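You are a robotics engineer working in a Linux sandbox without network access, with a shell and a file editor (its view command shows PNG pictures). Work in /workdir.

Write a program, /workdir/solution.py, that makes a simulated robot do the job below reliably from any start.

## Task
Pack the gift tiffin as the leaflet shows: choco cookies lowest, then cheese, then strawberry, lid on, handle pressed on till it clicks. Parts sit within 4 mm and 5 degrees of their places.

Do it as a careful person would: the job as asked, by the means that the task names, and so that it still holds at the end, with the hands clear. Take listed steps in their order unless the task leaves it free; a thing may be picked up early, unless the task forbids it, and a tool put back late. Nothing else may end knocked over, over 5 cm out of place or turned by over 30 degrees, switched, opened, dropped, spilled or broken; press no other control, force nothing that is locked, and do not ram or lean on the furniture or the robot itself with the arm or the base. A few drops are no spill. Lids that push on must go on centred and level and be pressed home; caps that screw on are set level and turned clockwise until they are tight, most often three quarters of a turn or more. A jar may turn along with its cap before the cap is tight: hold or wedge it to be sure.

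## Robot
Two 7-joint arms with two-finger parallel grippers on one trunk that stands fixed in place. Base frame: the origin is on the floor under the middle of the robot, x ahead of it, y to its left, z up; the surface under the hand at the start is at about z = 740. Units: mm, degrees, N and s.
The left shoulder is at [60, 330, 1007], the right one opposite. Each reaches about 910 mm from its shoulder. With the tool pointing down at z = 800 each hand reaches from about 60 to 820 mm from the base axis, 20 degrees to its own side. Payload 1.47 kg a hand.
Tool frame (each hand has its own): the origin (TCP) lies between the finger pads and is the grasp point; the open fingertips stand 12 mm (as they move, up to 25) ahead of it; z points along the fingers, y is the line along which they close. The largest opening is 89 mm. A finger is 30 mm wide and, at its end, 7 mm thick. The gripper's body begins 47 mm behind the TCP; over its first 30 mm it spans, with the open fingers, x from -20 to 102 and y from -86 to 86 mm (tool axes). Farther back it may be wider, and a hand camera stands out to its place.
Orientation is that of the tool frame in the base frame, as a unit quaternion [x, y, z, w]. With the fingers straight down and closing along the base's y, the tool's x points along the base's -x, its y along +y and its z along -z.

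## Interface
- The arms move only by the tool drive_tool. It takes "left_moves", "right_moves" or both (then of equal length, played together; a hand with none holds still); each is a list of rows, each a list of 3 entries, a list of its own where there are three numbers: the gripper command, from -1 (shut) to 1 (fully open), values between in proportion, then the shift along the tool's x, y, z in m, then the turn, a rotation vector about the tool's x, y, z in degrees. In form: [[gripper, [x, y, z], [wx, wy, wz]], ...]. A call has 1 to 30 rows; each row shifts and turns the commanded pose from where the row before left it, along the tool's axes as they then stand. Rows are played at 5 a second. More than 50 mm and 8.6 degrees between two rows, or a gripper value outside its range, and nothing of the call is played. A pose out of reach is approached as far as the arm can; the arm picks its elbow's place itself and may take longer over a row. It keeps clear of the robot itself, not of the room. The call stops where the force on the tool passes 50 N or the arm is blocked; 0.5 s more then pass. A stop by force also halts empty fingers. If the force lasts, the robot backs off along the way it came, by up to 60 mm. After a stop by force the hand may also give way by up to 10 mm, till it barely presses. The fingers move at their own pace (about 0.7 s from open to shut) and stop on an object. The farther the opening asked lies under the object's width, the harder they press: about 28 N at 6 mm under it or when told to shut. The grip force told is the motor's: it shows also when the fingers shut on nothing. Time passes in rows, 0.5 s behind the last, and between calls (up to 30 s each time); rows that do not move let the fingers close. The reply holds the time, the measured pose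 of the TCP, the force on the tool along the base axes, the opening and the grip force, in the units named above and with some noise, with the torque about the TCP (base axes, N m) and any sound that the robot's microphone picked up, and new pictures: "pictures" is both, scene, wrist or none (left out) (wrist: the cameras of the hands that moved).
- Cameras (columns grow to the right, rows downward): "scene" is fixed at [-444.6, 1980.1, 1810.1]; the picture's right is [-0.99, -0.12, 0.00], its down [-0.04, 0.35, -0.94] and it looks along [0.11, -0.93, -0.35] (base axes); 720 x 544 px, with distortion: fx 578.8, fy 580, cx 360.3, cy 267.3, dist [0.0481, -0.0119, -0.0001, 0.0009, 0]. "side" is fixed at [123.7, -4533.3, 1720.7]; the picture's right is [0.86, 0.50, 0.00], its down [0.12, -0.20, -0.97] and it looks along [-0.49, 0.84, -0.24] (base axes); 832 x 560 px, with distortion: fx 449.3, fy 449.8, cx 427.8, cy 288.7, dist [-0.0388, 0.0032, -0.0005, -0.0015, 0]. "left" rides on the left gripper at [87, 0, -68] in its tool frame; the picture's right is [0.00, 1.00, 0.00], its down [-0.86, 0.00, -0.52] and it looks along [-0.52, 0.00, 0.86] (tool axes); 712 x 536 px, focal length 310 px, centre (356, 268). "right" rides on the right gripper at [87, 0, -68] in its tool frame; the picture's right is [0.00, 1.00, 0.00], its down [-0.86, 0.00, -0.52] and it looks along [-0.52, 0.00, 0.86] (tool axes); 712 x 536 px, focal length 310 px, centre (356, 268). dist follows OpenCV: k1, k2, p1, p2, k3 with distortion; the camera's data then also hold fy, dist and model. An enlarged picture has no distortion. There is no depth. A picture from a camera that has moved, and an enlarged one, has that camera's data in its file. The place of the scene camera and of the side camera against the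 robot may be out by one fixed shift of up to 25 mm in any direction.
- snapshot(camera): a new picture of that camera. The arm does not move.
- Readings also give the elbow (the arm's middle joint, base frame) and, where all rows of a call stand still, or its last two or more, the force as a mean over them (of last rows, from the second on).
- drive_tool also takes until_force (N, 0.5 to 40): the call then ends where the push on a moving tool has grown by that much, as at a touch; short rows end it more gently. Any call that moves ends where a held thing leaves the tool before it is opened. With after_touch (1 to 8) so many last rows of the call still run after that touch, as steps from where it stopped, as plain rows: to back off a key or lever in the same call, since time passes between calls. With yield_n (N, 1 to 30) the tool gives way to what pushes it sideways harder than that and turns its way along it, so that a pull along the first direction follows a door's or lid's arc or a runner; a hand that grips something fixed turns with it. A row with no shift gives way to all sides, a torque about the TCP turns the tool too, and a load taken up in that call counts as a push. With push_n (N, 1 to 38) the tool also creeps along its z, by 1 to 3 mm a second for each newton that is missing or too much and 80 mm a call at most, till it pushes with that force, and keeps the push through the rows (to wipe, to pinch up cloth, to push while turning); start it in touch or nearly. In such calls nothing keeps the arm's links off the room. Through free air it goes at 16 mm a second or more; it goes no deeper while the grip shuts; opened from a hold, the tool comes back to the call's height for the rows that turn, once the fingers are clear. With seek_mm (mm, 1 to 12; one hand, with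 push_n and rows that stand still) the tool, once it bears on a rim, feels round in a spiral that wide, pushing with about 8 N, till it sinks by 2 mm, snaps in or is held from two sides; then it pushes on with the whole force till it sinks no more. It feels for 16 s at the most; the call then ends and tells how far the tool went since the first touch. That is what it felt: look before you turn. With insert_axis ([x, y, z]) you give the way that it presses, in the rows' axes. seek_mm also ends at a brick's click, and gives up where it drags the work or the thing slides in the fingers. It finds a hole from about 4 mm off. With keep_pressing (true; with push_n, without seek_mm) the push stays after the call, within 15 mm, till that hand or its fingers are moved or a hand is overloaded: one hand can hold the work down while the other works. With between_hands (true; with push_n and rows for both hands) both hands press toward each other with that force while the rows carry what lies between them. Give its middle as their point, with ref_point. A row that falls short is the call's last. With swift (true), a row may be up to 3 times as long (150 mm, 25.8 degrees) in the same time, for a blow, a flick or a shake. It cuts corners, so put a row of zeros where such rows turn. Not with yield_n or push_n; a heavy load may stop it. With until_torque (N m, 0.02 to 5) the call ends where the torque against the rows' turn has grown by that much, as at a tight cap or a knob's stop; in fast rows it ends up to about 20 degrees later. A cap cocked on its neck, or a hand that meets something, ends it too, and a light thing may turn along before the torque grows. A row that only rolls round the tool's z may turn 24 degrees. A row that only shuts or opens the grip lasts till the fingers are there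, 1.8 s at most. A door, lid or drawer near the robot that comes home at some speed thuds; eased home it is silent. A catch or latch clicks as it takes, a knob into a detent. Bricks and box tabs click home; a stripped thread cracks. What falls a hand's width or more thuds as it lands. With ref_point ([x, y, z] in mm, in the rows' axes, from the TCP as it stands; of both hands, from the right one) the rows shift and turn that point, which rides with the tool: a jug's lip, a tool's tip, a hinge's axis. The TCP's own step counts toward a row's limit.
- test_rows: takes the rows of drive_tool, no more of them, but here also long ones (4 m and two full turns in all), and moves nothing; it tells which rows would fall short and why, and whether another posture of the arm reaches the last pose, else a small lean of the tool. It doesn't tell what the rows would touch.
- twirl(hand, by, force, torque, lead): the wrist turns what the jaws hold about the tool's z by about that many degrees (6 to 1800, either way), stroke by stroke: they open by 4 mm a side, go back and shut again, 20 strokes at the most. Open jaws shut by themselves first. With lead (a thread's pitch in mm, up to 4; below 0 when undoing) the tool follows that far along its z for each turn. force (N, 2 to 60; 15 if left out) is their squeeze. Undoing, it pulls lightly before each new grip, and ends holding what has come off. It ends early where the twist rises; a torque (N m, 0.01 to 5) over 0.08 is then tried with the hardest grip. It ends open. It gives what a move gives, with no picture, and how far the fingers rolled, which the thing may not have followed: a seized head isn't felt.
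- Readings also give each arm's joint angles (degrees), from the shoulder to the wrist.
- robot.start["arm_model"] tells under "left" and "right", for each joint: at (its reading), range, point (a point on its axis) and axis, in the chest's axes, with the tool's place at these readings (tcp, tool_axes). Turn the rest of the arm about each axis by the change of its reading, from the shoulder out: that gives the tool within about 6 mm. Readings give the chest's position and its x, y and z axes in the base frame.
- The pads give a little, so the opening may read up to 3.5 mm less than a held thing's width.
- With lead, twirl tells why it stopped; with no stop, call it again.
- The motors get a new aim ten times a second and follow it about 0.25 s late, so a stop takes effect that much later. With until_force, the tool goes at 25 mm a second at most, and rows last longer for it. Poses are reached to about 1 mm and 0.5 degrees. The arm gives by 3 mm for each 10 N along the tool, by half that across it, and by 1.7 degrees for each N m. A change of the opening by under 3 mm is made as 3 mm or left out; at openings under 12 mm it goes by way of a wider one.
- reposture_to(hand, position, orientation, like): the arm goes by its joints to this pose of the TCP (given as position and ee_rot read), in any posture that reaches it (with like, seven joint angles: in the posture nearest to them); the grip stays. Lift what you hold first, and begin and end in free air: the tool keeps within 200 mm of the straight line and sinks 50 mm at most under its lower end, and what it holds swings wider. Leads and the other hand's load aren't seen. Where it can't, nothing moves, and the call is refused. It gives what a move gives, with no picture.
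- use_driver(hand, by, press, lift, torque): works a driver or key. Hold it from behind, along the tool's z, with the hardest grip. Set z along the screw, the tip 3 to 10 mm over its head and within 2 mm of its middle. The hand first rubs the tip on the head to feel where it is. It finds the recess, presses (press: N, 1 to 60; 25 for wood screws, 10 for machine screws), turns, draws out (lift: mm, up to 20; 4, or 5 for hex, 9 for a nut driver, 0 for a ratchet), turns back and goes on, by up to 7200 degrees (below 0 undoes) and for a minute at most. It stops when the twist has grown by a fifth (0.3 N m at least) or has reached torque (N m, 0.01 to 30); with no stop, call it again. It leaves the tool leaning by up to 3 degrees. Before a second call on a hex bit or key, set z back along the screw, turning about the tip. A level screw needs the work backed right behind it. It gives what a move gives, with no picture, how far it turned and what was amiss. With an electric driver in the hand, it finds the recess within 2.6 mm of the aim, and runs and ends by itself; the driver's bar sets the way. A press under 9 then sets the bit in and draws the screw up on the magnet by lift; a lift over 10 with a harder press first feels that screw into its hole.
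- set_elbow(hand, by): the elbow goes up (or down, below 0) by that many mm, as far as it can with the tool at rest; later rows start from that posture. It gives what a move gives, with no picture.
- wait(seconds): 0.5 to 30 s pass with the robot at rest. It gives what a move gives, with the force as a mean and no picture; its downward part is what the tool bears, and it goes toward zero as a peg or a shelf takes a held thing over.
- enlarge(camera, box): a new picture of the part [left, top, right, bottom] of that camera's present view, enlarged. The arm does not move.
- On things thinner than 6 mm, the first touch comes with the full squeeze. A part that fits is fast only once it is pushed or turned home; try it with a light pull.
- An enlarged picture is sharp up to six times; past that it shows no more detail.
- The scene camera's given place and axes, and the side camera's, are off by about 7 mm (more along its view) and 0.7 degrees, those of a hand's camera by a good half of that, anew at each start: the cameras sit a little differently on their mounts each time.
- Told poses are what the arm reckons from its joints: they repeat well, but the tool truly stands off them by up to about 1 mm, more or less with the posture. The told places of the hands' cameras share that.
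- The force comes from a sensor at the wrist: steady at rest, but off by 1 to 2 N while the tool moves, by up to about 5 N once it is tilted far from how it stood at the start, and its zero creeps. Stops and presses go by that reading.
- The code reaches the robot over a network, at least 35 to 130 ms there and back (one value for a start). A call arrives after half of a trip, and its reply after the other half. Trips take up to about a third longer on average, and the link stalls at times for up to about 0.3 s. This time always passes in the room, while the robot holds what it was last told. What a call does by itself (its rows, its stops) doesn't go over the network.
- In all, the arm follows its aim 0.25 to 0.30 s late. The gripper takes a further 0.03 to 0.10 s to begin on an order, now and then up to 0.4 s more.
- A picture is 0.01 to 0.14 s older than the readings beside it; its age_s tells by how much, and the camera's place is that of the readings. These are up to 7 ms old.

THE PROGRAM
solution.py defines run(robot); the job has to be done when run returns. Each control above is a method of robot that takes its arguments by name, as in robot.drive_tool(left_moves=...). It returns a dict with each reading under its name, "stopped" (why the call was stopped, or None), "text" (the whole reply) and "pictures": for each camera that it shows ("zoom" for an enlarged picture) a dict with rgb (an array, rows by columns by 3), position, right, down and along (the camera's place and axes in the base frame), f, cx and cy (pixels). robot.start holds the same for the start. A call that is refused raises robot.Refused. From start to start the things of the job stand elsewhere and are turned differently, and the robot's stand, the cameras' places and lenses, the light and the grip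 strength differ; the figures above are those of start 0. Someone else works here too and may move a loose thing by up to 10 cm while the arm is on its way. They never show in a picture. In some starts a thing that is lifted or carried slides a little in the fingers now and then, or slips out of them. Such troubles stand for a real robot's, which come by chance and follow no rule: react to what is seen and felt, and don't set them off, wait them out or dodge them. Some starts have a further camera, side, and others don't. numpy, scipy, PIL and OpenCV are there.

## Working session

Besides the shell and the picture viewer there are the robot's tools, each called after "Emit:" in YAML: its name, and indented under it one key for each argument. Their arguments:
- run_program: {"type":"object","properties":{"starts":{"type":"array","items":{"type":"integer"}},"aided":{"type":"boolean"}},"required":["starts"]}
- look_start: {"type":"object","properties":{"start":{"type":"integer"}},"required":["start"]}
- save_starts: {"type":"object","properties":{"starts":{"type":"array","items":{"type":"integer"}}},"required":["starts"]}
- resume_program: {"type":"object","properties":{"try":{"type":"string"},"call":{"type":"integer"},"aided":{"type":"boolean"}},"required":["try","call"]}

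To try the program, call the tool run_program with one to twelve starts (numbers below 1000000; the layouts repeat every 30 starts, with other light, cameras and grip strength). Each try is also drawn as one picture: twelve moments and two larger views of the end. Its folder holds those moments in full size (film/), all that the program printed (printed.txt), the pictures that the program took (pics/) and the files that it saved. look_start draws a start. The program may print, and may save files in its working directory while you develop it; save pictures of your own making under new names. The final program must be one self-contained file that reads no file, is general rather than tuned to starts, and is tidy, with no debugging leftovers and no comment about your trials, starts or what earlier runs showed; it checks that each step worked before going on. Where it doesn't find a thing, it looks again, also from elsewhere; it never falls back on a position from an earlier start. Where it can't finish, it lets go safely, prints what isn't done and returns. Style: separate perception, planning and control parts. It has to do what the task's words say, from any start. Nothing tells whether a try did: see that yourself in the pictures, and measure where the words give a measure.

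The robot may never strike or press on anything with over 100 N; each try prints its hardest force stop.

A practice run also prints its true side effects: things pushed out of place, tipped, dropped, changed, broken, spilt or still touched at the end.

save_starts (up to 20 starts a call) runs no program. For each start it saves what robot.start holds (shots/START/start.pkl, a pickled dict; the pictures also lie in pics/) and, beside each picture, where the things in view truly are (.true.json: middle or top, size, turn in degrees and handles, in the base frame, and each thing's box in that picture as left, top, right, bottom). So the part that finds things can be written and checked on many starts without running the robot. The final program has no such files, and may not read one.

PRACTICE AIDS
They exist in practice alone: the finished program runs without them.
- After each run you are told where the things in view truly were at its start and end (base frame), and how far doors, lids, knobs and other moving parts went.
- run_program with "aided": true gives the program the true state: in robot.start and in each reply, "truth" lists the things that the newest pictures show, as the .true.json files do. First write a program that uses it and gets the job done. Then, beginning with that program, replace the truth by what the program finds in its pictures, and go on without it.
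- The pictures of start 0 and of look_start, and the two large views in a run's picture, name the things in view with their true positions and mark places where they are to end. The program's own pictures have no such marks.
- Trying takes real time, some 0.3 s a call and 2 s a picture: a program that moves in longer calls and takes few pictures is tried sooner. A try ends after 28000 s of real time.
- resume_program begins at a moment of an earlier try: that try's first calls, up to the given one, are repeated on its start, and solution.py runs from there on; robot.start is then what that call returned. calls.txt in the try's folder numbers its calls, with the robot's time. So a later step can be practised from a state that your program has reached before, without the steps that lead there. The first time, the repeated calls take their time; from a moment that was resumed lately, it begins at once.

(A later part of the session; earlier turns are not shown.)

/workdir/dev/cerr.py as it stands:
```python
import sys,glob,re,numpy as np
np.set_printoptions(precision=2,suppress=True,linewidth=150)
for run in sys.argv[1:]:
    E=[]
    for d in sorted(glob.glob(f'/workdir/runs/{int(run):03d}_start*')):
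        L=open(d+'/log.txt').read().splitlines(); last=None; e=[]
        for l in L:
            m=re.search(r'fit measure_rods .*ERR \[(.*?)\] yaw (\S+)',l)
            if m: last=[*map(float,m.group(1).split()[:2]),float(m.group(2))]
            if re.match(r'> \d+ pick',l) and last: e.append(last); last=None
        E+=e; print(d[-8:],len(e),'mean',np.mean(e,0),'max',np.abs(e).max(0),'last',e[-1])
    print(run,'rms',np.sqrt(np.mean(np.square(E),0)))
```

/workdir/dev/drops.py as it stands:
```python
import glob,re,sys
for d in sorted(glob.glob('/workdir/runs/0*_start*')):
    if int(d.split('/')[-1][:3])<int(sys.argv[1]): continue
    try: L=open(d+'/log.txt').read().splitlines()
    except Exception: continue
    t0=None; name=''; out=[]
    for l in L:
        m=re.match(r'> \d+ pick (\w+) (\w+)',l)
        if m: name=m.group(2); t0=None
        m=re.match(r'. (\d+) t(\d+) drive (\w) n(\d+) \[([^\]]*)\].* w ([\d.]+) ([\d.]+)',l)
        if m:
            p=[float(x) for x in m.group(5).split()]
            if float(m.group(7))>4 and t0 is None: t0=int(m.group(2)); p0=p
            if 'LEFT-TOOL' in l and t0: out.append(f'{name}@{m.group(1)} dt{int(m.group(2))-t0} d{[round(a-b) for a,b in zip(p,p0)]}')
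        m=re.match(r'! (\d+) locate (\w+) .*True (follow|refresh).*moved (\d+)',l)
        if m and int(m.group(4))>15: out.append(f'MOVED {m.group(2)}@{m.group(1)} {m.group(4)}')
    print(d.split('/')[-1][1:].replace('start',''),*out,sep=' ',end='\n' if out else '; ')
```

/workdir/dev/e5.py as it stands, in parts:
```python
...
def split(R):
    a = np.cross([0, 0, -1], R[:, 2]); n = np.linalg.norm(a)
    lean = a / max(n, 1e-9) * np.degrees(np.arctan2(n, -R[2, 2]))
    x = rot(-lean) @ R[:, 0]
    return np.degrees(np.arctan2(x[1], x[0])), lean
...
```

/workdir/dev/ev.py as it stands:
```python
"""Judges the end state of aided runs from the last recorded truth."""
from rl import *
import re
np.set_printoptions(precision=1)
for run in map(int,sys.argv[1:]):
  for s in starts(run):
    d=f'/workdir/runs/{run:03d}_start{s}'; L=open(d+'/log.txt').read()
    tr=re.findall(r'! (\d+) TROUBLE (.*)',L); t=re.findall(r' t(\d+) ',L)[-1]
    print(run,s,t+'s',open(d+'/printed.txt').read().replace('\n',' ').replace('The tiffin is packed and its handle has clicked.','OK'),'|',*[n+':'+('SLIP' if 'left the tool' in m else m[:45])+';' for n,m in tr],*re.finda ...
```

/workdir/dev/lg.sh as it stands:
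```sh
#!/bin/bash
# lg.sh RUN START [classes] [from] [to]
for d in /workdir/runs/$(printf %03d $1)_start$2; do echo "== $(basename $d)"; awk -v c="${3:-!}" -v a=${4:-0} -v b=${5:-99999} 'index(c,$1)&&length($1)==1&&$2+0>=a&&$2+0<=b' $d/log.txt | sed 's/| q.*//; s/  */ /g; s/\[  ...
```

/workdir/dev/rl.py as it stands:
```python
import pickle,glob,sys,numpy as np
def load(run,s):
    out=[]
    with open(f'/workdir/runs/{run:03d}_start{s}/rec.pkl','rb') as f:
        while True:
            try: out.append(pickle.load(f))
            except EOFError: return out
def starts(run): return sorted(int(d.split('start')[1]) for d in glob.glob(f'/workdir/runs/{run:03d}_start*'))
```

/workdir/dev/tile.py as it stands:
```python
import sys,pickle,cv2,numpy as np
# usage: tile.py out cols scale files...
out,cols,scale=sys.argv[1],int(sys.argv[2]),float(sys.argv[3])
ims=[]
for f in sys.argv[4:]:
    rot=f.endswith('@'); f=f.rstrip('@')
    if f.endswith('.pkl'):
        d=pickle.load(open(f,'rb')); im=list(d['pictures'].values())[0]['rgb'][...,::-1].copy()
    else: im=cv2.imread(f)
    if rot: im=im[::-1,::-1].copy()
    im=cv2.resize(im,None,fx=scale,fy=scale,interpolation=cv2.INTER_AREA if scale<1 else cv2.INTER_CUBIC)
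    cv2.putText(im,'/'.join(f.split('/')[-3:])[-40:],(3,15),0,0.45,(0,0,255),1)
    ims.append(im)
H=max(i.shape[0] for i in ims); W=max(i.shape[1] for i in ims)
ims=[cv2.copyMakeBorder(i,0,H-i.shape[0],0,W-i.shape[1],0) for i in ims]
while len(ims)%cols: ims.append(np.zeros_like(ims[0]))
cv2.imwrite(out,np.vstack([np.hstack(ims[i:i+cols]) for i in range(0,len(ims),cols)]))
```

Emit:
run_program:
  starts: [88,89,90,91,92,93,94,95,96,97,98,99]
  aided: true

```text
start 88: the program ran to its end; ended at 580 s after 270 calls; force stops 0; side effects: none; picture: runs/025_start88/film.png
truly, at the start (base frame, mm): tiffin carrier frame middle [420.0, 217.0, 820.0], turned -20.0 degrees; enamel tin middle [301.0, 402.0, 762.0], turned 72.0 degrees; choco cookie stack middle [280.0, -139.0, 754.0], turned 169.0 degrees; enamel tin middle [497.0, 403.0, 762.0], turned 121.0 degrees; cheese cookie stack middle [283.0, 118.0, 754.0], turned -24.0 degrees; enamel tin middle [486.0, 640.0, 762.0], turned 97.0 degrees; strawberry cookie stack middle [302.0, 36.0, 754.0], turned 169.0 degrees; enamel lid middle [522.0, 32.0, 756.0], turned -44.0 degrees; carrying handle middle [362.0, -69.0, 748.0], turned 176.0 degrees; handle rest middle [470.0, -150.0, 752.0], turned -90.0 degrees; tiffin leaflet middle [721.0, 228.0, 873.0], turned -85.0 degrees
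truly, at the end (base frame, mm): tiffin carrier frame middle [421.0, 215.0, 820.0], turned -20.0 degrees; enamel tin middle [422.0, 215.0, 809.0], turned -20.0 degrees; enamel tin middle [421.0, 214.0, 767.0], turned 160.0 degrees; cheese cookie stack middle [420.0, 213.0, 808.0], turned 43.0 degrees; enamel tin middle [422.0, 214.0, 851.0], turned -20.0 degrees; strawberry cookie stack middle [420.0, 214.0, 850.0], turned -160.0 degrees; enamel lid middle [422.0, 215.0, 884.0], turned -33.0 degrees; carrying handle middle [421.0, 215.0, 921.0], turned 160.0 degrees
The tiffin is packed and its handle has clicked.
cpu 32

start 89: the program ran to its end; ended at 597 s after 281 calls; force stops 0; side effects: none; picture: runs/025_start89/film.png
truly, at the start (base frame, mm): tiffin carrier frame middle [527.0, 110.0, 820.0], turned 87.0 degrees; enamel tin middle [344.0, 301.0, 762.0], turned -19.0 degrees; choco cookie stack middle [455.0, -209.0, 754.0], turned -113.0 degrees; enamel tin middle [577.0, 304.0, 762.0], turned -101.0 degrees; cheese cookie stack middle [323.0, -279.0, 754.0], turned -176.0 degrees; enamel tin middle [600.0, 546.0, 762.0], turned 41.0 degrees; strawberry cookie stack middle [320.0, 44.0, 754.0], turned 148.0 degrees; enamel lid middle [493.0, -42.0, 756.0], turned 58.0 degrees; carrying handle middle [657.0, -273.0, 754.0], turned 142.0 degrees; handle rest middle [613.0, -250.0, 752.0], turned -82.0 degrees
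truly, at the end (base frame, mm): tiffin carrier frame middle [526.0, 107.0, 820.0], turned 85.0 degrees; enamel tin middle [527.0, 107.0, 809.0], turned -95.0 degrees; choco cookie stack middle [526.0, 106.0, 766.0], turned -130.0 degrees; enamel tin middle [526.0, 107.0, 767.0], turned 85.0 degrees; cheese cookie stack middle [526.0, 107.0, 808.0], turned -165.0 degrees; enamel tin middle [527.0, 107.0, 851.0], turned -95.0 degrees; strawberry cookie stack middle [526.0, 107.0, 850.0], turned 123.0 degrees; enamel lid middle [527.0, 108.0, 884.0], turned 142.0 degrees; carrying handle middle [526.0, 107.0, 921.0], turned 85.0 degrees
The tiffin is packed and its handle has clicked.
cpu 43

start 90: the program ran to its end; ended at 556 s after 269 calls; force stops 0; side effects: none; picture: runs/025_start90/film.png
truly, at the start (base frame, mm): tiffin carrier frame middle [354.0, 149.0, 820.0], turned -178.0 degrees; enamel tin middle [490.0, 246.0, 762.0], turned 93.0 degrees; choco cookie stack middle [374.0, -258.0, 754.0], turned -168.0 degrees; enamel tin middle [558.0, 488.0, 762.0], turned 46.0 degrees; cheese cookie stack middle [367.0, -171.0, 754.0], turned 161.0 degrees; enamel tin middle [337.0, 336.0, 762.0], turned 41.0 degrees; strawberry cookie stack middle [561.0, -26.0, 754.0], turned -60.0 degrees; enamel lid middle [501.0, 93.0, 756.0], turned -177.0 degrees; carrying handle middle [508.0, -225.0, 756.0], turned -173.0 degrees; handle rest middle [541.0, -181.0, 752.0], turned -106.0 degrees; tiffin leaflet middle [759.0, 240.0, 873.0], turned -90.0 degrees
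truly, at the end (base frame, mm): tiffin carrier frame middle [360.0, 154.0, 820.0], turned -178.0 degrees; enamel tin middle [361.0, 154.0, 767.0], turned -178.0 degrees; choco cookie stack middle [361.0, 155.0, 766.0], turned -113.0 degrees; enamel tin middle [361.0, 154.0, 851.0], turned 2.0 degrees; cheese cookie stack middle [363.0, 155.0, 808.0], turned -169.0 degrees; enamel tin middle [361.0, 154.0, 809.0], turned 2.0 degrees; strawberry cookie stack middle [360.0, 155.0, 850.0], turned -20.0 degrees; enamel lid middle [363.0, 154.0, 884.0], turned -178.0 degrees; carrying handle middle [360.0, 154.0, 921.0], turned -178.0 degrees
The tiffin is packed and its handle has clicked.
cpu 34

start 91: the program ran to its end; ended at 584 s after 274 calls; force stops 0; side effects: none; picture: runs/025_start91/film.png
truly, at the start (base frame, mm): tiffin carrier frame middle [436.0, 354.0, 820.0], turned 24.0 degrees; enamel tin middle [288.0, 139.0, 762.0], turned 45.0 degrees; choco cookie stack middle [545.0, 97.0, 754.0], turned 30.0 degrees; enamel tin middle [430.0, 544.0, 762.0], turned -64.0 degrees; cheese cookie stack middle [390.0, -72.0, 754.0], turned 65.0 degrees; enamel tin middle [248.0, 486.0, 762.0], turned -146.0 degrees; strawberry cookie stack middle [580.0, -80.0, 754.0], turned -25.0 degrees; enamel lid middle [442.0, 82.0, 756.0], turned 86.0 degrees; carrying handle middle [255.0, -120.0, 748.0], turned 40.0 degrees; handle rest middle [470.0, -100.0, 752.0], turned -90.0 degrees; tiffin leaflet middle [731.0, 279.0, 873.0], turned -86.0 degrees
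truly, at the end (base frame, mm): tiffin carrier frame middle [437.0, 353.0, 820.0], turned 23.0 degrees; enamel tin middle [438.0, 353.0, 851.0], turned 23.0 degrees; choco cookie stack middle [438.0, 354.0, 766.0], turned 46.0 degrees; enamel tin middle [438.0, 353.0, 767.0], turned -157.0 degrees; cheese cookie stack middle [437.0, 353.0, 808.0], turned 47.0 degrees; enamel tin middle [438.0, 353.0, 809.0], turned -157.0 degrees; strawberry cookie stack middle [438.0, 354.0, 850.0], turned 17.0 degrees; enamel lid middle [438.0, 353.0, 884.0], turned 118.0 degrees; carrying handle middle [437.0, 353.0, 921.0], turned -157.0 degrees
The tiffin is packed and its handle has clicked.
cpu 33

start 92: the program ran to its end; ended at 601 s after 274 calls; force stops 0; side effects: none; picture: runs/025_start92/film.png
truly, at the start (base frame, mm): tiffin carrier frame middle [330.0, 136.0, 820.0], turned 144.0 degrees; enamel tin middle [288.0, 320.0, 762.0], turned -57.0 degrees; choco cookie stack middle [331.0, -155.0, 754.0], turned 14.0 degrees; enamel tin middle [545.0, 323.0, 762.0], turned 85.0 degrees; cheese cookie stack middle [269.0, -250.0, 754.0], turned -39.0 degrees; enamel tin middle [554.0, 469.0, 762.0], turned 9.0 degrees; strawberry cookie stack middle [254.0, -51.0, 754.0], turned -65.0 degrees; enamel lid middle [362.0, -49.0, 756.0], turned 76.0 degrees; carrying handle middle [472.0, -314.0, 756.0], turned 10.0 degrees; handle rest middle [484.0, -220.0, 752.0], turned -76.0 degrees; tiffin leaflet middle [657.0, 11.0, 873.0], turned -91.0 degrees
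truly, at the end (base frame, mm): tiffin carrier frame middle [331.0, 136.0, 820.0], turned 144.0 degrees; enamel tin middle [332.0, 136.0, 767.0], turned -36.0 degrees; choco cookie stack middle [333.0, 136.0, 766.0], turned 75.0 degrees; enamel tin middle [332.0, 136.0, 809.0], turned -36.0 degrees; cheese cookie stack middle [330.0, 135.0, 808.0], turned 31.0 degrees; enamel tin middle [331.0, 136.0, 851.0], turned -36.0 degrees; strawberry cookie stack middle [331.0, 137.0, 850.0], turned -70.0 degrees; enamel lid middle [332.0, 136.0, 884.0], turned 91.0 degrees; carrying handle middle [331.0, 136.0, 921.0], turned 144.0 degrees
The tiffin is packed and its handle has clicked.
cpu 35

start 93: the program ran to its end; ended at 741 s after 347 calls; force stops 0; side effects: none; picture: runs/025_start93/film.png
truly, at the start (base frame, mm): tiffin carrier frame middle [463.0, 148.0, 820.0], turned -90.0 degrees; enamel tin middle [301.0, 222.0, 762.0], turned 104.0 degrees; choco cookie stack middle [290.0, 17.0, 754.0], turned -56.0 degrees; enamel tin middle [327.0, 412.0, 762.0], turned -4.0 degrees; cheese cookie stack middle [362.0, -146.0, 754.0], turned -114.0 degrees; enamel tin middle [512.0, 503.0, 762.0], turned 46.0 degrees; strawberry cookie stack middle [236.0, -117.0, 754.0], turned -38.0 degrees; enamel lid middle [503.0, -29.0, 756.0], turned 40.0 degrees; carrying handle middle [575.0, -215.0, 748.0], turned -112.0 degrees; handle rest middle [470.0, -200.0, 752.0], turned -90.0 degrees; tiffin leaflet middle [726.0, 121.0, 873.0], turned -82.0 degrees
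truly, at the end (base frame, mm): tiffin carrier frame middle [463.0, 147.0, 820.0], turned -90.0 degrees; enamel tin middle [464.0, 147.0, 767.0], turned 90.0 degrees; enamel tin middle [464.0, 147.0, 809.0], turned -90.0 degrees; cheese cookie stack middle [464.0, 148.0, 808.0], turned -118.0 degrees; enamel tin middle [464.0, 147.0, 851.0], turned -90.0 degrees; strawberry cookie stack middle [463.0, 149.0, 850.0], turned -35.0 degrees; enamel lid middle [464.0, 147.0, 884.0], turned 70.0 degrees; carrying handle middle [463.0, 147.0, 921.0], turned 90.0 degrees
The tiffin is packed and its handle has clicked.
cpu 46

start 94: the program ran to its end; ended at 596 s after 277 calls; force stops 0; side effects: none; picture: runs/025_start94/film.png
truly, at the start (base frame, mm): tiffin carrier frame middle [593.0, 434.0, 820.0], turned -108.0 degrees; enamel tin middle [464.0, 196.0, 762.0], turned -79.0 degrees; choco cookie stack middle [451.0, -34.0, 754.0], turned 1.0 degrees; enamel tin middle [377.0, 434.0, 762.0], turned 135.0 degrees; cheese cookie stack middle [370.0, -200.0, 754.0], turned 171.0 degrees; enamel tin middle [457.0, 597.0, 762.0], turned 171.0 degrees; strawberry cookie stack middle [356.0, -48.0, 754.0], turned 162.0 degrees; enamel lid middle [561.0, 16.0, 756.0], turned 39.0 degrees; carrying handle middle [659.0, -226.0, 759.0], turned -163.0 degrees; handle rest middle [632.0, -243.0, 752.0], turned -60.0 degrees; tiffin leaflet middle [805.0, 113.0, 873.0], turned -79.0 degrees
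truly, at the end (base frame, mm): tiffin carrier frame middle [593.0, 434.0, 820.0], turned -108.0 degrees; enamel tin middle [594.0, 434.0, 851.0], turned 72.0 degrees; choco cookie stack middle [593.0, 434.0, 766.0], turned 66.0 degrees; enamel tin middle [594.0, 435.0, 809.0], turned -108.0 degrees; cheese cookie stack middle [592.0, 434.0, 808.0], turned -93.0 degrees; enamel tin middle [593.0, 434.0, 767.0], turned -108.0 degrees; strawberry cookie stack middle [593.0, 434.0, 850.0], turned -90.0 degrees; enamel lid middle [593.0, 434.0, 884.0], turned 98.0 degrees; carrying handle middle [593.0, 434.0, 921.0], turned -108.0 degrees
The tiffin is packed and its handle has clicked.
cpu 33

start 95: the program ran to its end; ended at 600 s after 273 calls; force stops 0; side effects: none; picture: runs/025_start95/film.png
truly, at the start (base frame, mm): tiffin carrier frame middle [454.0, 219.0, 820.0], turned -28.0 degrees; enamel tin middle [278.0, 409.0, 762.0], turned -173.0 degrees; choco cookie stack middle [304.0, 219.0, 754.0], turned 8.0 degrees; enamel tin middle [577.0, 416.0, 762.0], turned -179.0 degrees; cheese cookie stack middle [337.0, -236.0, 754.0], turned 108.0 degrees; enamel tin middle [315.0, 573.0, 762.0], turned 64.0 degrees; strawberry cookie stack middle [256.0, 62.0, 754.0], turned 65.0 degrees; enamel lid middle [439.0, 72.0, 756.0], turned -10.0 degrees; carrying handle middle [446.0, -128.0, 759.0], turned 2.0 degrees; handle rest middle [479.0, -170.0, 752.0], turned -89.0 degrees; tiffin leaflet middle [697.0, 107.0, 873.0], turned -98.0 degrees
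truly, at the end (base frame, mm): tiffin carrier frame middle [455.0, 219.0, 820.0], turned -27.0 degrees; enamel tin middle [456.0, 219.0, 809.0], turned 152.0 degrees; choco cookie stack middle [455.0, 218.0, 766.0], turned 28.0 degrees; enamel tin middle [455.0, 218.0, 767.0], turned 153.0 degrees; cheese cookie stack middle [454.0, 218.0, 808.0], turned 177.0 degrees; enamel tin middle [455.0, 219.0, 851.0], turned -28.0 degrees; strawberry cookie stack middle [455.0, 219.0, 850.0], turned 99.0 degrees; enamel lid middle [455.0, 218.0, 884.0], turned 5.0 degrees; carrying handle middle [455.0, 219.0, 921.0], turned 152.0 degrees
The tiffin is packed and its handle has clicked.
cpu 36

start 96: the program ran to its end; ended at 610 s after 287 calls; force stops 0; side effects: none; picture: runs/025_start96/film.png
truly, at the start (base frame, mm): tiffin carrier frame middle [488.0, 104.0, 820.0], turned -93.0 degrees; enamel tin middle [339.0, 246.0, 762.0], turned -99.0 degrees; choco cookie stack middle [372.0, 107.0, 754.0], turned -172.0 degrees; enamel tin middle [607.0, 408.0, 762.0], turned -125.0 degrees; cheese cookie stack middle [345.0, -130.0, 754.0], turned -132.0 degrees; enamel tin middle [434.0, 550.0, 762.0], turned 129.0 degrees; strawberry cookie stack middle [517.0, 260.0, 754.0], turned -87.0 degrees; enamel lid middle [349.0, -9.0, 756.0], turned 8.0 degrees; carrying handle middle [464.0, -108.0, 748.0], turned 1.0 degrees; handle rest middle [570.0, -200.0, 752.0], turned -90.0 degrees
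truly, at the end (base frame, mm): tiffin carrier frame middle [489.0, 104.0, 820.0], turned -93.0 degrees; enamel tin middle [489.0, 103.0, 767.0], turned -93.0 degrees; choco cookie stack middle [489.0, 104.0, 766.0], turned 127.0 degrees; enamel tin middle [490.0, 103.0, 809.0], turned 87.0 degrees; cheese cookie stack middle [489.0, 104.0, 808.0], turned -59.0 degrees; enamel tin middle [489.0, 103.0, 851.0], turned 87.0 degrees; strawberry cookie stack middle [489.0, 104.0, 850.0], turned 158.0 degrees; enamel lid middle [488.0, 103.0, 884.0], turned 53.0 degrees; carrying handle middle [489.0, 104.0, 921.0], turned 87.0 degrees
The tiffin is packed and its handle has clicked.
cpu 34

start 97: the program ran to its end; ended at 564 s after 266 calls; force stops 0; side effects: none; picture: runs/025_start97/film.png
truly, at the start (base frame, mm): tiffin carrier frame middle [448.0, 10.0, 820.0], turned 91.0 degrees; enamel tin middle [352.0, 271.0, 762.0], turned 130.0 degrees; choco cookie stack middle [317.0, -85.0, 754.0], turned -118.0 degrees; enamel tin middle [539.0, 170.0, 762.0], turned -159.0 degrees; cheese cookie stack middle [403.0, -246.0, 754.0], turned -131.0 degrees; enamel tin middle [413.0, 500.0, 762.0], turned -118.0 degrees; strawberry cookie stack middle [564.0, 33.0, 754.0], turned -24.0 degrees; enamel lid middle [298.0, 96.0, 756.0], turned -134.0 degrees; carrying handle middle [537.0, -319.0, 760.0], turned -83.0 degrees; handle rest middle [532.0, -229.0, 752.0], turned -123.0 degrees; tiffin leaflet middle [766.0, 113.0, 873.0], turned -96.0 degrees
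truly, at the end (base frame, mm): tiffin carrier frame middle [448.0, 9.0, 820.0], turned 91.0 degrees; enamel tin middle [449.0, 9.0, 809.0], turned 91.0 degrees; choco cookie stack middle [448.0, 9.0, 766.0], turned -119.0 degrees; enamel tin middle [448.0, 8.0, 767.0], turned 91.0 degrees; cheese cookie stack middle [449.0, 9.0, 808.0], turned -124.0 degrees; enamel tin middle [448.0, 8.0, 851.0], turned 91.0 degrees; strawberry cookie stack middle [448.0, 9.0, 850.0], turned -104.0 degrees; enamel lid middle [448.0, 9.0, 884.0], turned -121.0 degrees; carrying handle middle [448.0, 9.0, 921.0], turned 91.0 degrees
The tiffin is packed and its handle has clicked.
cpu 34

start 98: the program ran to its end; ended at 693 s after 332 calls; force stops 0; side effects: none; picture: runs/025_start98/film.png
truly, at the start (base frame, mm): tiffin carrier frame middle [556.0, 269.0, 820.0], turned 82.0 degrees; enamel tin middle [291.0, 298.0, 762.0], turned -122.0 degrees; choco cookie stack middle [322.0, -59.0, 754.0], turned -161.0 degrees; enamel tin middle [517.0, 472.0, 762.0], turned 1.0 degrees; cheese cookie stack middle [446.0, -170.0, 754.0], turned -172.0 degrees; enamel tin middle [342.0, 573.0, 762.0], turned 97.0 degrees; strawberry cookie stack middle [245.0, 123.0, 754.0], turned 124.0 degrees; enamel lid middle [440.0, 37.0, 756.0], turned -76.0 degrees; carrying handle middle [611.0, -125.0, 756.0], turned -74.0 degrees; handle rest middle [624.0, -63.0, 752.0], turned -55.0 degrees
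truly, at the end (base frame, mm): tiffin carrier frame middle [556.0, 268.0, 820.0], turned 83.0 degrees; enamel tin middle [557.0, 267.0, 809.0], turned -97.0 degrees; choco cookie stack middle [555.0, 267.0, 766.0], turned -45.0 degrees; enamel tin middle [557.0, 267.0, 767.0], turned 83.0 degrees; cheese cookie stack middle [556.0, 267.0, 808.0], turned -76.0 degrees; enamel tin middle [557.0, 267.0, 851.0], turned -97.0 degrees; enamel lid middle [557.0, 267.0, 884.0], turned -44.0 degrees; carrying handle middle [556.0, 268.0, 921.0], turned -97.0 degrees
The tiffin is packed and its handle has clicked.
cpu 46

start 99: the program ran to its end; ended at 566 s after 265 calls; force stops 0; side effects: none; picture: runs/025_start99/film.png
truly, at the start (base frame, mm): tiffin carrier frame middle [430.0, 129.0, 820.0], turned 73.0 degrees; enamel tin middle [363.0, 353.0, 762.0], turned -176.0 degrees; choco cookie stack middle [322.0, 257.0, 754.0], turned -90.0 degrees; enamel tin middle [525.0, 336.0, 762.0], turned 81.0 degrees; cheese cookie stack middle [579.0, 90.0, 754.0], turned 82.0 degrees; enamel tin middle [436.0, 565.0, 762.0], turned 62.0 degrees; strawberry cookie stack middle [284.0, 19.0, 754.0], turned 26.0 degrees; enamel lid middle [386.0, -279.0, 756.0], turned -51.0 degrees; carrying handle middle [554.0, -256.0, 756.0], turned -166.0 degrees; handle rest middle [582.0, -186.0, 752.0], turned -105.0 degrees; tiffin leaflet middle [766.0, 164.0, 873.0], turned -99.0 degrees
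truly, at the end (base frame, mm): tiffin carrier frame middle [430.0, 127.0, 820.0], turned 71.0 degrees; enamel tin middle [430.0, 126.0, 809.0], turned 71.0 degrees; choco cookie stack middle [430.0, 127.0, 766.0], turned -93.0 degrees; enamel tin middle [430.0, 126.0, 767.0], turned -109.0 degrees; cheese cookie stack middle [430.0, 127.0, 808.0], turned 71.0 degrees; enamel tin middle [430.0, 126.0, 851.0], turned -109.0 degrees; strawberry cookie stack middle [431.0, 127.0, 850.0], turned -13.0 degrees; enamel lid middle [429.0, 124.0, 884.0], turned -19.0 degrees; carrying handle middle [430.0, 127.0, 921.0], turned 71.0 degrees
The tiffin is packed and its handle has clicked.
cpu 35
```

```bash
cd /workdir/dev; python ev.py 25; python drops.py 25; echo; python cerr.py 25 | tail -1; for s in 99 90; do n=$(grep -n "pick lid" ../runs/025_start$s/log.txt | tail -1 | cut -d: -f2 | cut -d' ' -f2); ./lg.sh 25 $s '!>+.' $((n+12)) $((n+48)) | cut -c1-140 | sed 's/ drive l//'; done
```

```text
25 88 580s OK cpu 32  |
25 89 597s OK cpu 43  | 79:the tin had moved;
25 90 556s OK cpu 34  |
25 91 584s OK cpu 33  |
25 92 601s OK cpu 35  |
25 93 741s OK cpu 46  | 40:the tin stopped 19 mm above the seat; 49:the tin could not be seated as held; 54:the spot for the tin was not free; 61:the spot for the tin was not free; 66:the spot for the tin was not free; 71:the spot for the tin was not free; lay_down lay_down lay_down lay_down lay_down push_home handle
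25 94 596s OK cpu 33  |
25 95 600s OK cpu 36  |
25 96 610s OK cpu 34  | push_home handle
25 97 564s OK cpu 34  |
25 98 692s OK cpu 46  | 25:the tin had moved; push_home handle
25 99 566s OK cpu 35  |
25_88; 25_89 MOVED tin@79 68
25_90; 25_91; 25_92; 25_93; 25_94; 25_95; 25_96; 25_97; 25_98 MOVED tin@25 67
25_99; 
25 rms [0.47 0.77 1.12]
== 025_start99
. 191 t426 n3 [429.8 128.8 955.6] e [0.3 1. -0.3] 0.3 F [0.1 0.2 -0.4] w 20.7 28.0 
. 192 t428 n7 [429.9 127.6 931.7] e [0.4 -0.2 -0.6] 0.4 F [0.5 0.2 -0.3] w 20.7 28.0 
. 193 t430 n7 [429.4 128. 919.8] e [0.3 -0.1 -0.5] 0.4 F [0.9 0. -0.5] w 20.7 28.2 
+ 194 t433 n19 [430. 127.3 911.3] e [0.8 -0.6 7.] 0.4 F [0.3 -0.1 0.2] w 20.7 27.5 TOUCH 
. 195 t434 n3 [430.3 127.1 911.3] e [0.2 -0.2 2.] 0.1 F [-0.9 0.6 4.1] w 20.7 28.1 
. 196 t436 n3 [430.2 127.3 911.3] e [0.4 -0.2 4.] 0.4 F [-0.6 -0.2 6.9] w 20.7 28.6 
. 197 t437 n3 [430.5 127.3 911.2] e [1. -0.1 5.9] 0.5 F [-2. 0.8 10.9] w 20.7 27.8 
. 198 t438 n3 [430.5 127.4 911.1] e [1.8 -0.3 7.8] 0.7 F [-2. 1.8 14.1] w 20.7 28.0 
. 199 t439 n3 [430.4 127.5 911.1] e [2.5 -1. 9.8] 1.0 F [-0.8 0.5 16.5] w 20.7 27.5 
. 200 t441 n3 [430.5 127.5 911.] e [2.9 -1.2 11.7] 0.9 F [-2.1 1.5 20.5] w 20.7 27.7 
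. 201 t442 n3 [430.5 127.6 910.9] e [3.7 -1.7 13.6] 1.3 F [-1.5 0.4 22.8] w 20.7 27.7 
. 202 t443 n3 [430.4 127.3 910.7] e [4.2 -2.1 15.4] 1.5 F [-1.2 1.1 25.7] w 20.7 28.3 
. 203 t444 n3 [430.6 127.4 909.7] e [4.9 -2.5 16.4] 1.5 F [-1.4 1.6 25.8] w 20.7 28.0 
. 204 t446 n3 [430.7 127.5 907.7] e [5.6 -3. 16.4] 1.8 F [0.2 -0.4 25.2] w 20.5 28.1 
. 205 t447 n3 [430.8 127.5 907.4] e [5.6 -2.8 18.1] 1.8 F [-1.2 0.6 28.7] w 20.5 28.3 
. 206 t448 n3 [430.9 127.5 907.2] e [6.2 -3.1 19.9] 1.8 F [-2.6 1.7 32.5] w 20.5 27.3 
. 207 t449 n3 [430.9 127.5 907.2] e [7.2 -3.8 21.9] 1.8 F [-2.1 0.8 35.4] w 20.5 27.6 
. 208 t450 n3 [430.7 127.2 907.1] e [7.9 -4.4 23.1] 1.9 F [-0.7 1. 36.5] w 20.5 28.3 
. 209 t452 n3 [430.8 127.3 907.1] e [8.2 -4.7 23.9] 1.9 F [-0.6 -0.4 37.9] w 20.5 28.0 
. 210 t455 n11 [430.4 127.5 907.4] e [-0.4 0.2 0.3] 0.2 F [1. -0.6 2.6] w 20.5 27.9 
. 211 t456 n4 [430.3 126.8 906.8] e [-0.4 -0.6 -0.4] 0.1 F [0.6 -0.2 0.1] w 34.5 0.0 
. 212 t458 n7 [429.2 127.8 926.] e [-0.4 -0.1 -1.2] 0.1 F [0.3 -0.1 0.1] w 34.5 0.0 
. 213 t460 n7 [428. 128.5 946.9] e [-0.5 0.1 -0.2] 0.1 F [0.8 0.5 0.2] w 34.5 0.0 
. 214 t462 n8 [457.5 187.4 1055.2] e [-0.5 0.8 -0.9] 0.3 F [0.3 0. 0.2] w 34.5 0.1 
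+ 215 fit follow frame 0.94 0.58 vis 1.00 hue 0.14 moved [-0.4 -2.5 0.] ERR [-0.6 -2.7 0.5] yaw -2.2 tilt 0.0/0
+ 215 fit measure_rods 1 0.92 0.92 vis 1.00 hue 0.29 moved [0.1 0.3 -0.] ERR [-0.6 -2.5 0.5] yaw -2.4 tilt 0.0/0
+ 215 best locate_in_seat lid 0.98 0.95 vis 1.00 hue 0.14 moved [0.1 -0.5 1.] tilt 0.5 ERR [-0.6 0.1 0.5] yaw 0.0 tilt 0.5/0
+ 216 fit follow frame 0.94 0.62 vis 1.00 hue 0.13 moved [-0.1 -0.3 0.] ERR [-0.7 -2.7 0.5] yaw -2.5 tilt 0.0/0
. 217 t468 n24 [398.3 67.9 1056.2] e [-0.8 0.5 -0.7] 0.5 F [0.6 0.1 0.2] w 34.5 0.0 
. 218 t470 n3 [398.4 67.9 1059.1] e [-0.5 0.4 -0.9] 0.4 F [0.4 -0.1 -0.1] w 34.5 0.1 
+ 219 t471 repos l n0 [399.1 67.6 1060.] e [0.4 -0. 0.3] 0.2 F [0.4 0.1 0.4] w 34.5 0.1 
. 220 t472 n3 [398.9 67.7 1056.9] e [0. 0.2 0.2] 0.2 F [0.5 -0.2 0.3] w 34.5 0.2 
+ 221 fit measure_rods 2 0.78 0.78 vis 1.00 hue 0.15 moved [0.5 0.6 -0.] ERR [-0.1 -2.1 0.5] yaw -2.2 tilt 0.0/0
> 221 pick handle right
. 222 t476 n14 [377.8 560.1 1101.] e [-2.2 0.1 1.] 0.4 F [0.1 0.5 0.1] w 34.5 0.1 
. 223 t477 n2 [377.8 559.8 1100.9] e [-1.5 -0.2 0.6] 0.3 F [0.5 0.1 0.3] w 34.5 0.1 
+ 224 t479 repos l n0 [379.2 560.2 1099.9] e [0.3 0.2 -0.6] 0.3 F [0.6 -0.2 0.1] w 34.5 0.0 
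. 225 t480 n3 [379. 560.2 1100.4] e [-0.3 0.2 0.1] 0.2 F [0.8 0. 0.2] w 34.5 0.0 
. 226 t484 drive r n16 [518.3 -240.2 984.] e [-0.9 0.4 -1.] 0.4 F [-0.3 0.2 -0.1] w 88.8 0.1 
+ 227 fit follow carrying 0.91 0.78 vis 1.00 hue 0.01 moved [0.5 -0.1 -0.1] ERR [-0.6 -0.3 -0.] yaw 0.1 tilt 72.9/73
== 025_start90
. 195 t418 n3 [360.3 154.4 956.1] e [-0.2 0.1 -0.2] 0.2 F [-0.3 0.1 0.] w 20.6 27.8 
. 196 t420 n7 [360.4 154.3 932.6] e [-0.1 0. 0.3] 0.2 F [-0.2 -0.2 0.1] w 20.6 27.6 
. 197 t422 n7 [360.4 154.9 920.4] e [-0.2 0.6 0.1] 0.2 F [-0.5 -0.1 0.2] w 20.6 28.2 
+ 198 t425 n19 [360.9 154.4 910.8] e [0.2 0.7 6.5] 0.2 F [-0.3 -0.2 0.8] w 20.6 28.1 TOUCH 
. 199 t426 n3 [361.1 154.2 910.8] e [0.3 -0.1 2.] 0.0 F [-1.3 0.3 4.7] w 20.6 27.8 
. 200 t427 n3 [361.1 154.3 910.7] e [0.8 -0.1 3.9] 0.2 F [-1.2 0.2 7.5] w 20.6 27.4 
. 201 t429 n3 [361. 154.1 910.7] e [1.2 -0.4 5.9] 0.3 F [-0.6 1.3 10.8] w 20.6 28.0 
. 202 t430 n3 [361.4 153.9 910.6] e [1.9 -1.1 7.8] 0.2 F [-2.4 2.1 14.7] w 20.6 27.6 
. 203 t431 n3 [361.3 153.9 910.5] e [2.7 -2. 9.7] 0.3 F [-2. 1.9 17.7] w 20.6 27.6 
. 204 t432 n3 [361.4 154.1 910.4] e [3.6 -2.5 11.6] 0.4 F [-3. 0.9 21.] w 20.6 28.5 
. 205 t433 n3 [361.4 154.1 909.4] e [4.8 -2.9 12.6] 0.7 F [-1.2 -1. 21.5] w 20.6 28.1 
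. 206 t434 n3 [361.2 153.9 907.4] e [5.1 -2.7 12.6] 0.7 F [1.2 1.1 21.6] w 20.6 27.6 
. 207 t436 n3 [361.4 154.1 907.1] e [4.8 -2.9 14.3] 0.7 F [-2.2 0. 25.4] w 20.6 27.8 
. 208 t437 n3 [361.4 154.1 907.1] e [5.7 -2.9 16.3] 0.7 F [-1.2 0.6 27.2] w 20.6 28.1 
. 209 t438 n3 [361.3 153.9 907.] e [6.1 -3.4 18.2] 0.9 F [-0.8 1.6 30.3] w 20.6 27.6 
. 210 t439 n3 [361.3 154. 906.9] e [6.4 -3.9 20.1] 0.9 F [-2.2 1.2 34.] w 20.6 27.9 
. 211 t440 n3 [361.3 153.9 906.9] e [7.3 -4.5 21.9] 0.9 F [-1.8 2. 37.4] w 20.6 27.6 
. 212 t441 n3 [361.4 154.1 906.9] e [8.1 -5.1 22.5] 1.1 F [-2.3 0.9 38.7] w 20.6 27.7 
. 213 t444 n11 [361.5 153.8 907.1] e [0.1 -0.3 0.2] 0.5 F [-0.8 0.1 3.4] w 20.6 27.4 
. 214 t446 n4 [362.3 154. 906.5] e [0.9 -0. -0.5] 0.4 F [-0.5 0.6 1.4] w 33.9 0.1 
. 215 t448 n7 [361.2 154.7 926.6] e [0.7 0.2 -0.3] 0.4 F [-0.4 0.1 0.3] w 33.9 0.1 
. 216 t450 n7 [359.9 155.1 945.9] e [0.3 0.1 -1.] 0.4 F [-0.2 0.4 0.] w 33.9 0.0 
. 217 t453 n13 [292.9 161.2 1054.7] e [-0.1 -0.6 -1.4] 0.3 F [-0.5 0.1 0.3] w 33.9 0.0 
+ 218 fit follow frame 0.86 0.80 vis 1.00 hue 0.16 moved [1.7 0. -0.] ERR [1.7 1.8 0.5] yaw -0.8 tilt 0.0/0
+ 218 fit measure_rods 1 0.96 0.96 vis 1.00 hue 0.22 moved [-0.2 0.2 0.] ERR [1.6 1.9 0.5] yaw -0.9 tilt 0.0/0
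+ 218 best locate_in_seat lid 0.98 0.96 vis 1.00 hue 0.16 moved [0.6 -0.6 -1.3] tilt 0.7 ERR [1.3 2.2 -1.8] yaw 0.0 tilt 0.7/0
+ 219 fit follow frame 0.86 0.79 vis 1.00 hue 0.14 moved [0.2 -0.3 -0.] ERR [1.8 1.6 0.5] yaw -0.8 tilt 0.0/0
. 220 t459 n24 [425.2 147.4 1057.4] e [0.6 -0.4 0.5] 0.4 F [-0.1 0.3 0.4] w 33.9 0.0 
+ 221 fit measure_rods 2 0.77 0.77 vis 1.00 hue 0.17 moved [-0.4 0.1 -0.] ERR [1.4 1.7 0.5] yaw -0.6 tilt 0.0/0
> 221 pick handle right
. 222 t464 n24 [379.5 559.8 1100.8] e [-0.5 -0.2 0.8] 0.2 F [-0.1 0. 0.4] w 33.9 0.0 
. 223 t468 drive r n16 [476.3 -203.5 985.2] e [-0.3 1. 0.2] 0.2 F [-0.2 -0.4 0.4] w 88.9 0.0 
+ 224 fit follow carrying 0.96 0.83 vis 1.00 hue 0.01 moved [-0.1 -0.4 0.1] ERR [0. 0.1 -1.5] yaw -0.2 tilt 73.3/73
. 225 t476 drive r n18 [476. -205.4 827.] e [-0.6 -0.4 0.9] 0.3 F [-0.2 -0.4 0.5] w 30.1 0.1 
+ 226 fit follow carrying 0.95 0.90 vis 1.00 hue 0.01 moved [-0.1 -0.2 0.] ERR [-0.1 -0.2 -1.3] yaw -0.1 tilt 73.8/73
. 227 t480 drive r n18 [475.7 -205.2 782.4] e [-0.6 -0.1 1.4] 0.2 F [-0.1 -0.4 0.5] w 30.1 0.0 
. 228 t481 drive r n4 [475.7 -205.2 782.5] e [-0.6 -0.1 1.5] 0.3 F [0. -0.5 0.7] w 17.8 27.7 
. 229 t484 drive r n8 [476.2 -205.6 851.9] e [-0.1 -0.5 0.9] 0.1 F [-0.3 -0.4 -0.1] w 17.8 28.1 
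+ 230 held carrying 0.94 0.89 vis 0.65 hue 0.10 slid [0.2 0. 1.1] [-0.1 0.1 0.] ERR [0. -0.2 -0.6] yaw 0.9 tilt 73.7/73
> 230 hand_over
. 231 t487 drive r n14 [408.1 -89.8 1027.4] e [-0.6 -0.2 0.2] 0.5 F [-1.3 -0.4 1.9] w 17.8 27.9 
```

```bash
cd /workdir/dev; ls ../runs/025_start99 | grep -v "^o[0-9]"; cat > offs.py <<'E'
from rl import *
np.set_printoptions(precision=1,suppress=True,linewidth=170)
A={}
for run in map(int,sys.argv[1:]):
  for s in starts(run):
    R=load(run,s); last={}
    for name,k,rep in R:
        if isinstance(rep,dict) and rep.get('truth'):
            T=rep['truth']; F=[t for t in T if 'frame' in t['name']]
            if not F: continue
            f=np.array(F[0]['centre'])
            for t in T:
                d=np.array(t['centre'])-f
                if np.hypot(*d[:2])<8 and 'frame' not in t['name']:
                    n=t['name'].split()[0] if 'cookie' in t['name'] else t['name'].split()[1]
                    if n=='tin':
                        z=t['centre'][2]
                        if z>855: continue
                        n+=str(int(round((z-767)/42)))
                    last[n]=d[:2]
    for n,d in last.items(): A.setdefault(n,[]).append((*d,run,s))
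for n,v in A.items():
    v=np.array(v); r=np.hypot(v[:,0],v[:,1]); print(n,len(v),'mean',v[:,:2].mean(0),'sd',v[:,:2].std(0),'worst',[(round(float(r[i]),1),'%d_%d'%tuple(v[i,2:])) for i in np.argsort(-r)[:5]])
E
python offs.py 19 20 22 25; ./lg.sh 25 99 '!+' 178 191 | cut -c1-150; cd ../runs/025_start99; python ../../dev/tile.py ../../dev/a.png 2 1 o221_rods0.jpg o221_rods1.jpg
```

```text
calls.txt
film
film.png
log.txt
mounts.pkl
pics
printed.txt
rec.pkl
solution.py
tin0 44 mean [ 0.6 -0.2] sd [0.5 0.6] worst [(1.4, '19_66'), (1.4, '19_72'), (1.4, '20_81'), (1.4, '22_84'), (1.4, '22_51')]
choco 43 mean [ 0.1 -0.1] sd [0.9 1. ] worst [(3.0, '20_78'), (2.2, '19_69'), (2.2, '22_45'), (2.2, '20_45'), (2.2, '25_88')]
tin1 43 mean [ 0.6 -0.3] sd [0.5 0.6] worst [(1.4, '19_60'), (1.4, '20_75'), (1.4, '20_54'), (1.4, '19_72'), (1.4, '22_83')]
cheese 43 mean [-0.1 -0.2] sd [0.9 0.9] worst [(3.2, '25_90'), (2.2, '20_78'), (2.2, '20_76'), (2.2, '25_88'), (2.0, '19_70')]
tin2 42 mean [ 0.6 -0.5] sd [0.6 0.5] worst [(2.2, '20_78'), (2.0, '19_65'), (1.4, '20_55'), (1.4, '19_60'), (1.4, '22_83')]
strawberry 42 mean [-0.  -0.2] sd [0.8 0.9] worst [(2.2, '20_76'), (2.2, '20_75'), (2.2, '20_78'), (2.0, '25_93'), (2.0, '25_98')]
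lid 41 mean [ 0.5 -0.6] sd [0.8 0.8] worst [(3.2, '25_99'), (3.0, '25_90'), (2.2, '19_66'), (2.0, '20_78'), (2.0, '19_60')]
handle 41 mean [0. 0.] sd [0. 0.] worst [(0.0, '19_60'), (0.0, '19_65'), (0.0, '19_66'), (0.0, '19_67'), (0.0, '19_68')]
== 025_start99
+ 179 fit measure_rods 2 0.93 0.93 vis 1.00 hue 0.21 moved [0.5 0.5 0.] ERR [-0.3 -0.3 0.5] yaw -0.5 tilt 0.0/0
+ 181 fit follow lid 0.97 0.98 vis 1.00 hue 0.08 moved [-0.2 0.3 -0.] ERR [-0.7 -0.3 0.5] yaw 0.0 tilt 0.0/0
+ 183 fit follow lid 0.98 0.99 vis 0.95 hue 0.03 moved [0.5 -0.2 -0.] ERR [-0.3 -0.5 0.5] yaw 0.0 tilt 0.0/0
+ 187 held lid 0.95 0.98 vis 0.78 hue 0.07 slid [-0.4 0. 0.8] [-0. -0.2 -0.] ERR [0.1 -0.3 -0.] yaw 0.0 tilt 0.4/0
+ 190 held lid 0.89 1.00 vis 0.78 hue 0.27 slid [0.3 0. 0.] [-0. -1.5 -0.] ERR [-0.8 0.5 0.2] yaw 0.0 tilt 1.8/0
+ 190 fit line_up frame 0.73 0.86 vis 0.37 hue 0.08 moved [-0.5 -0.5 -0.] ERR [-0.8 -0.7 0.5] yaw -0.5 tilt 0.0/0
```

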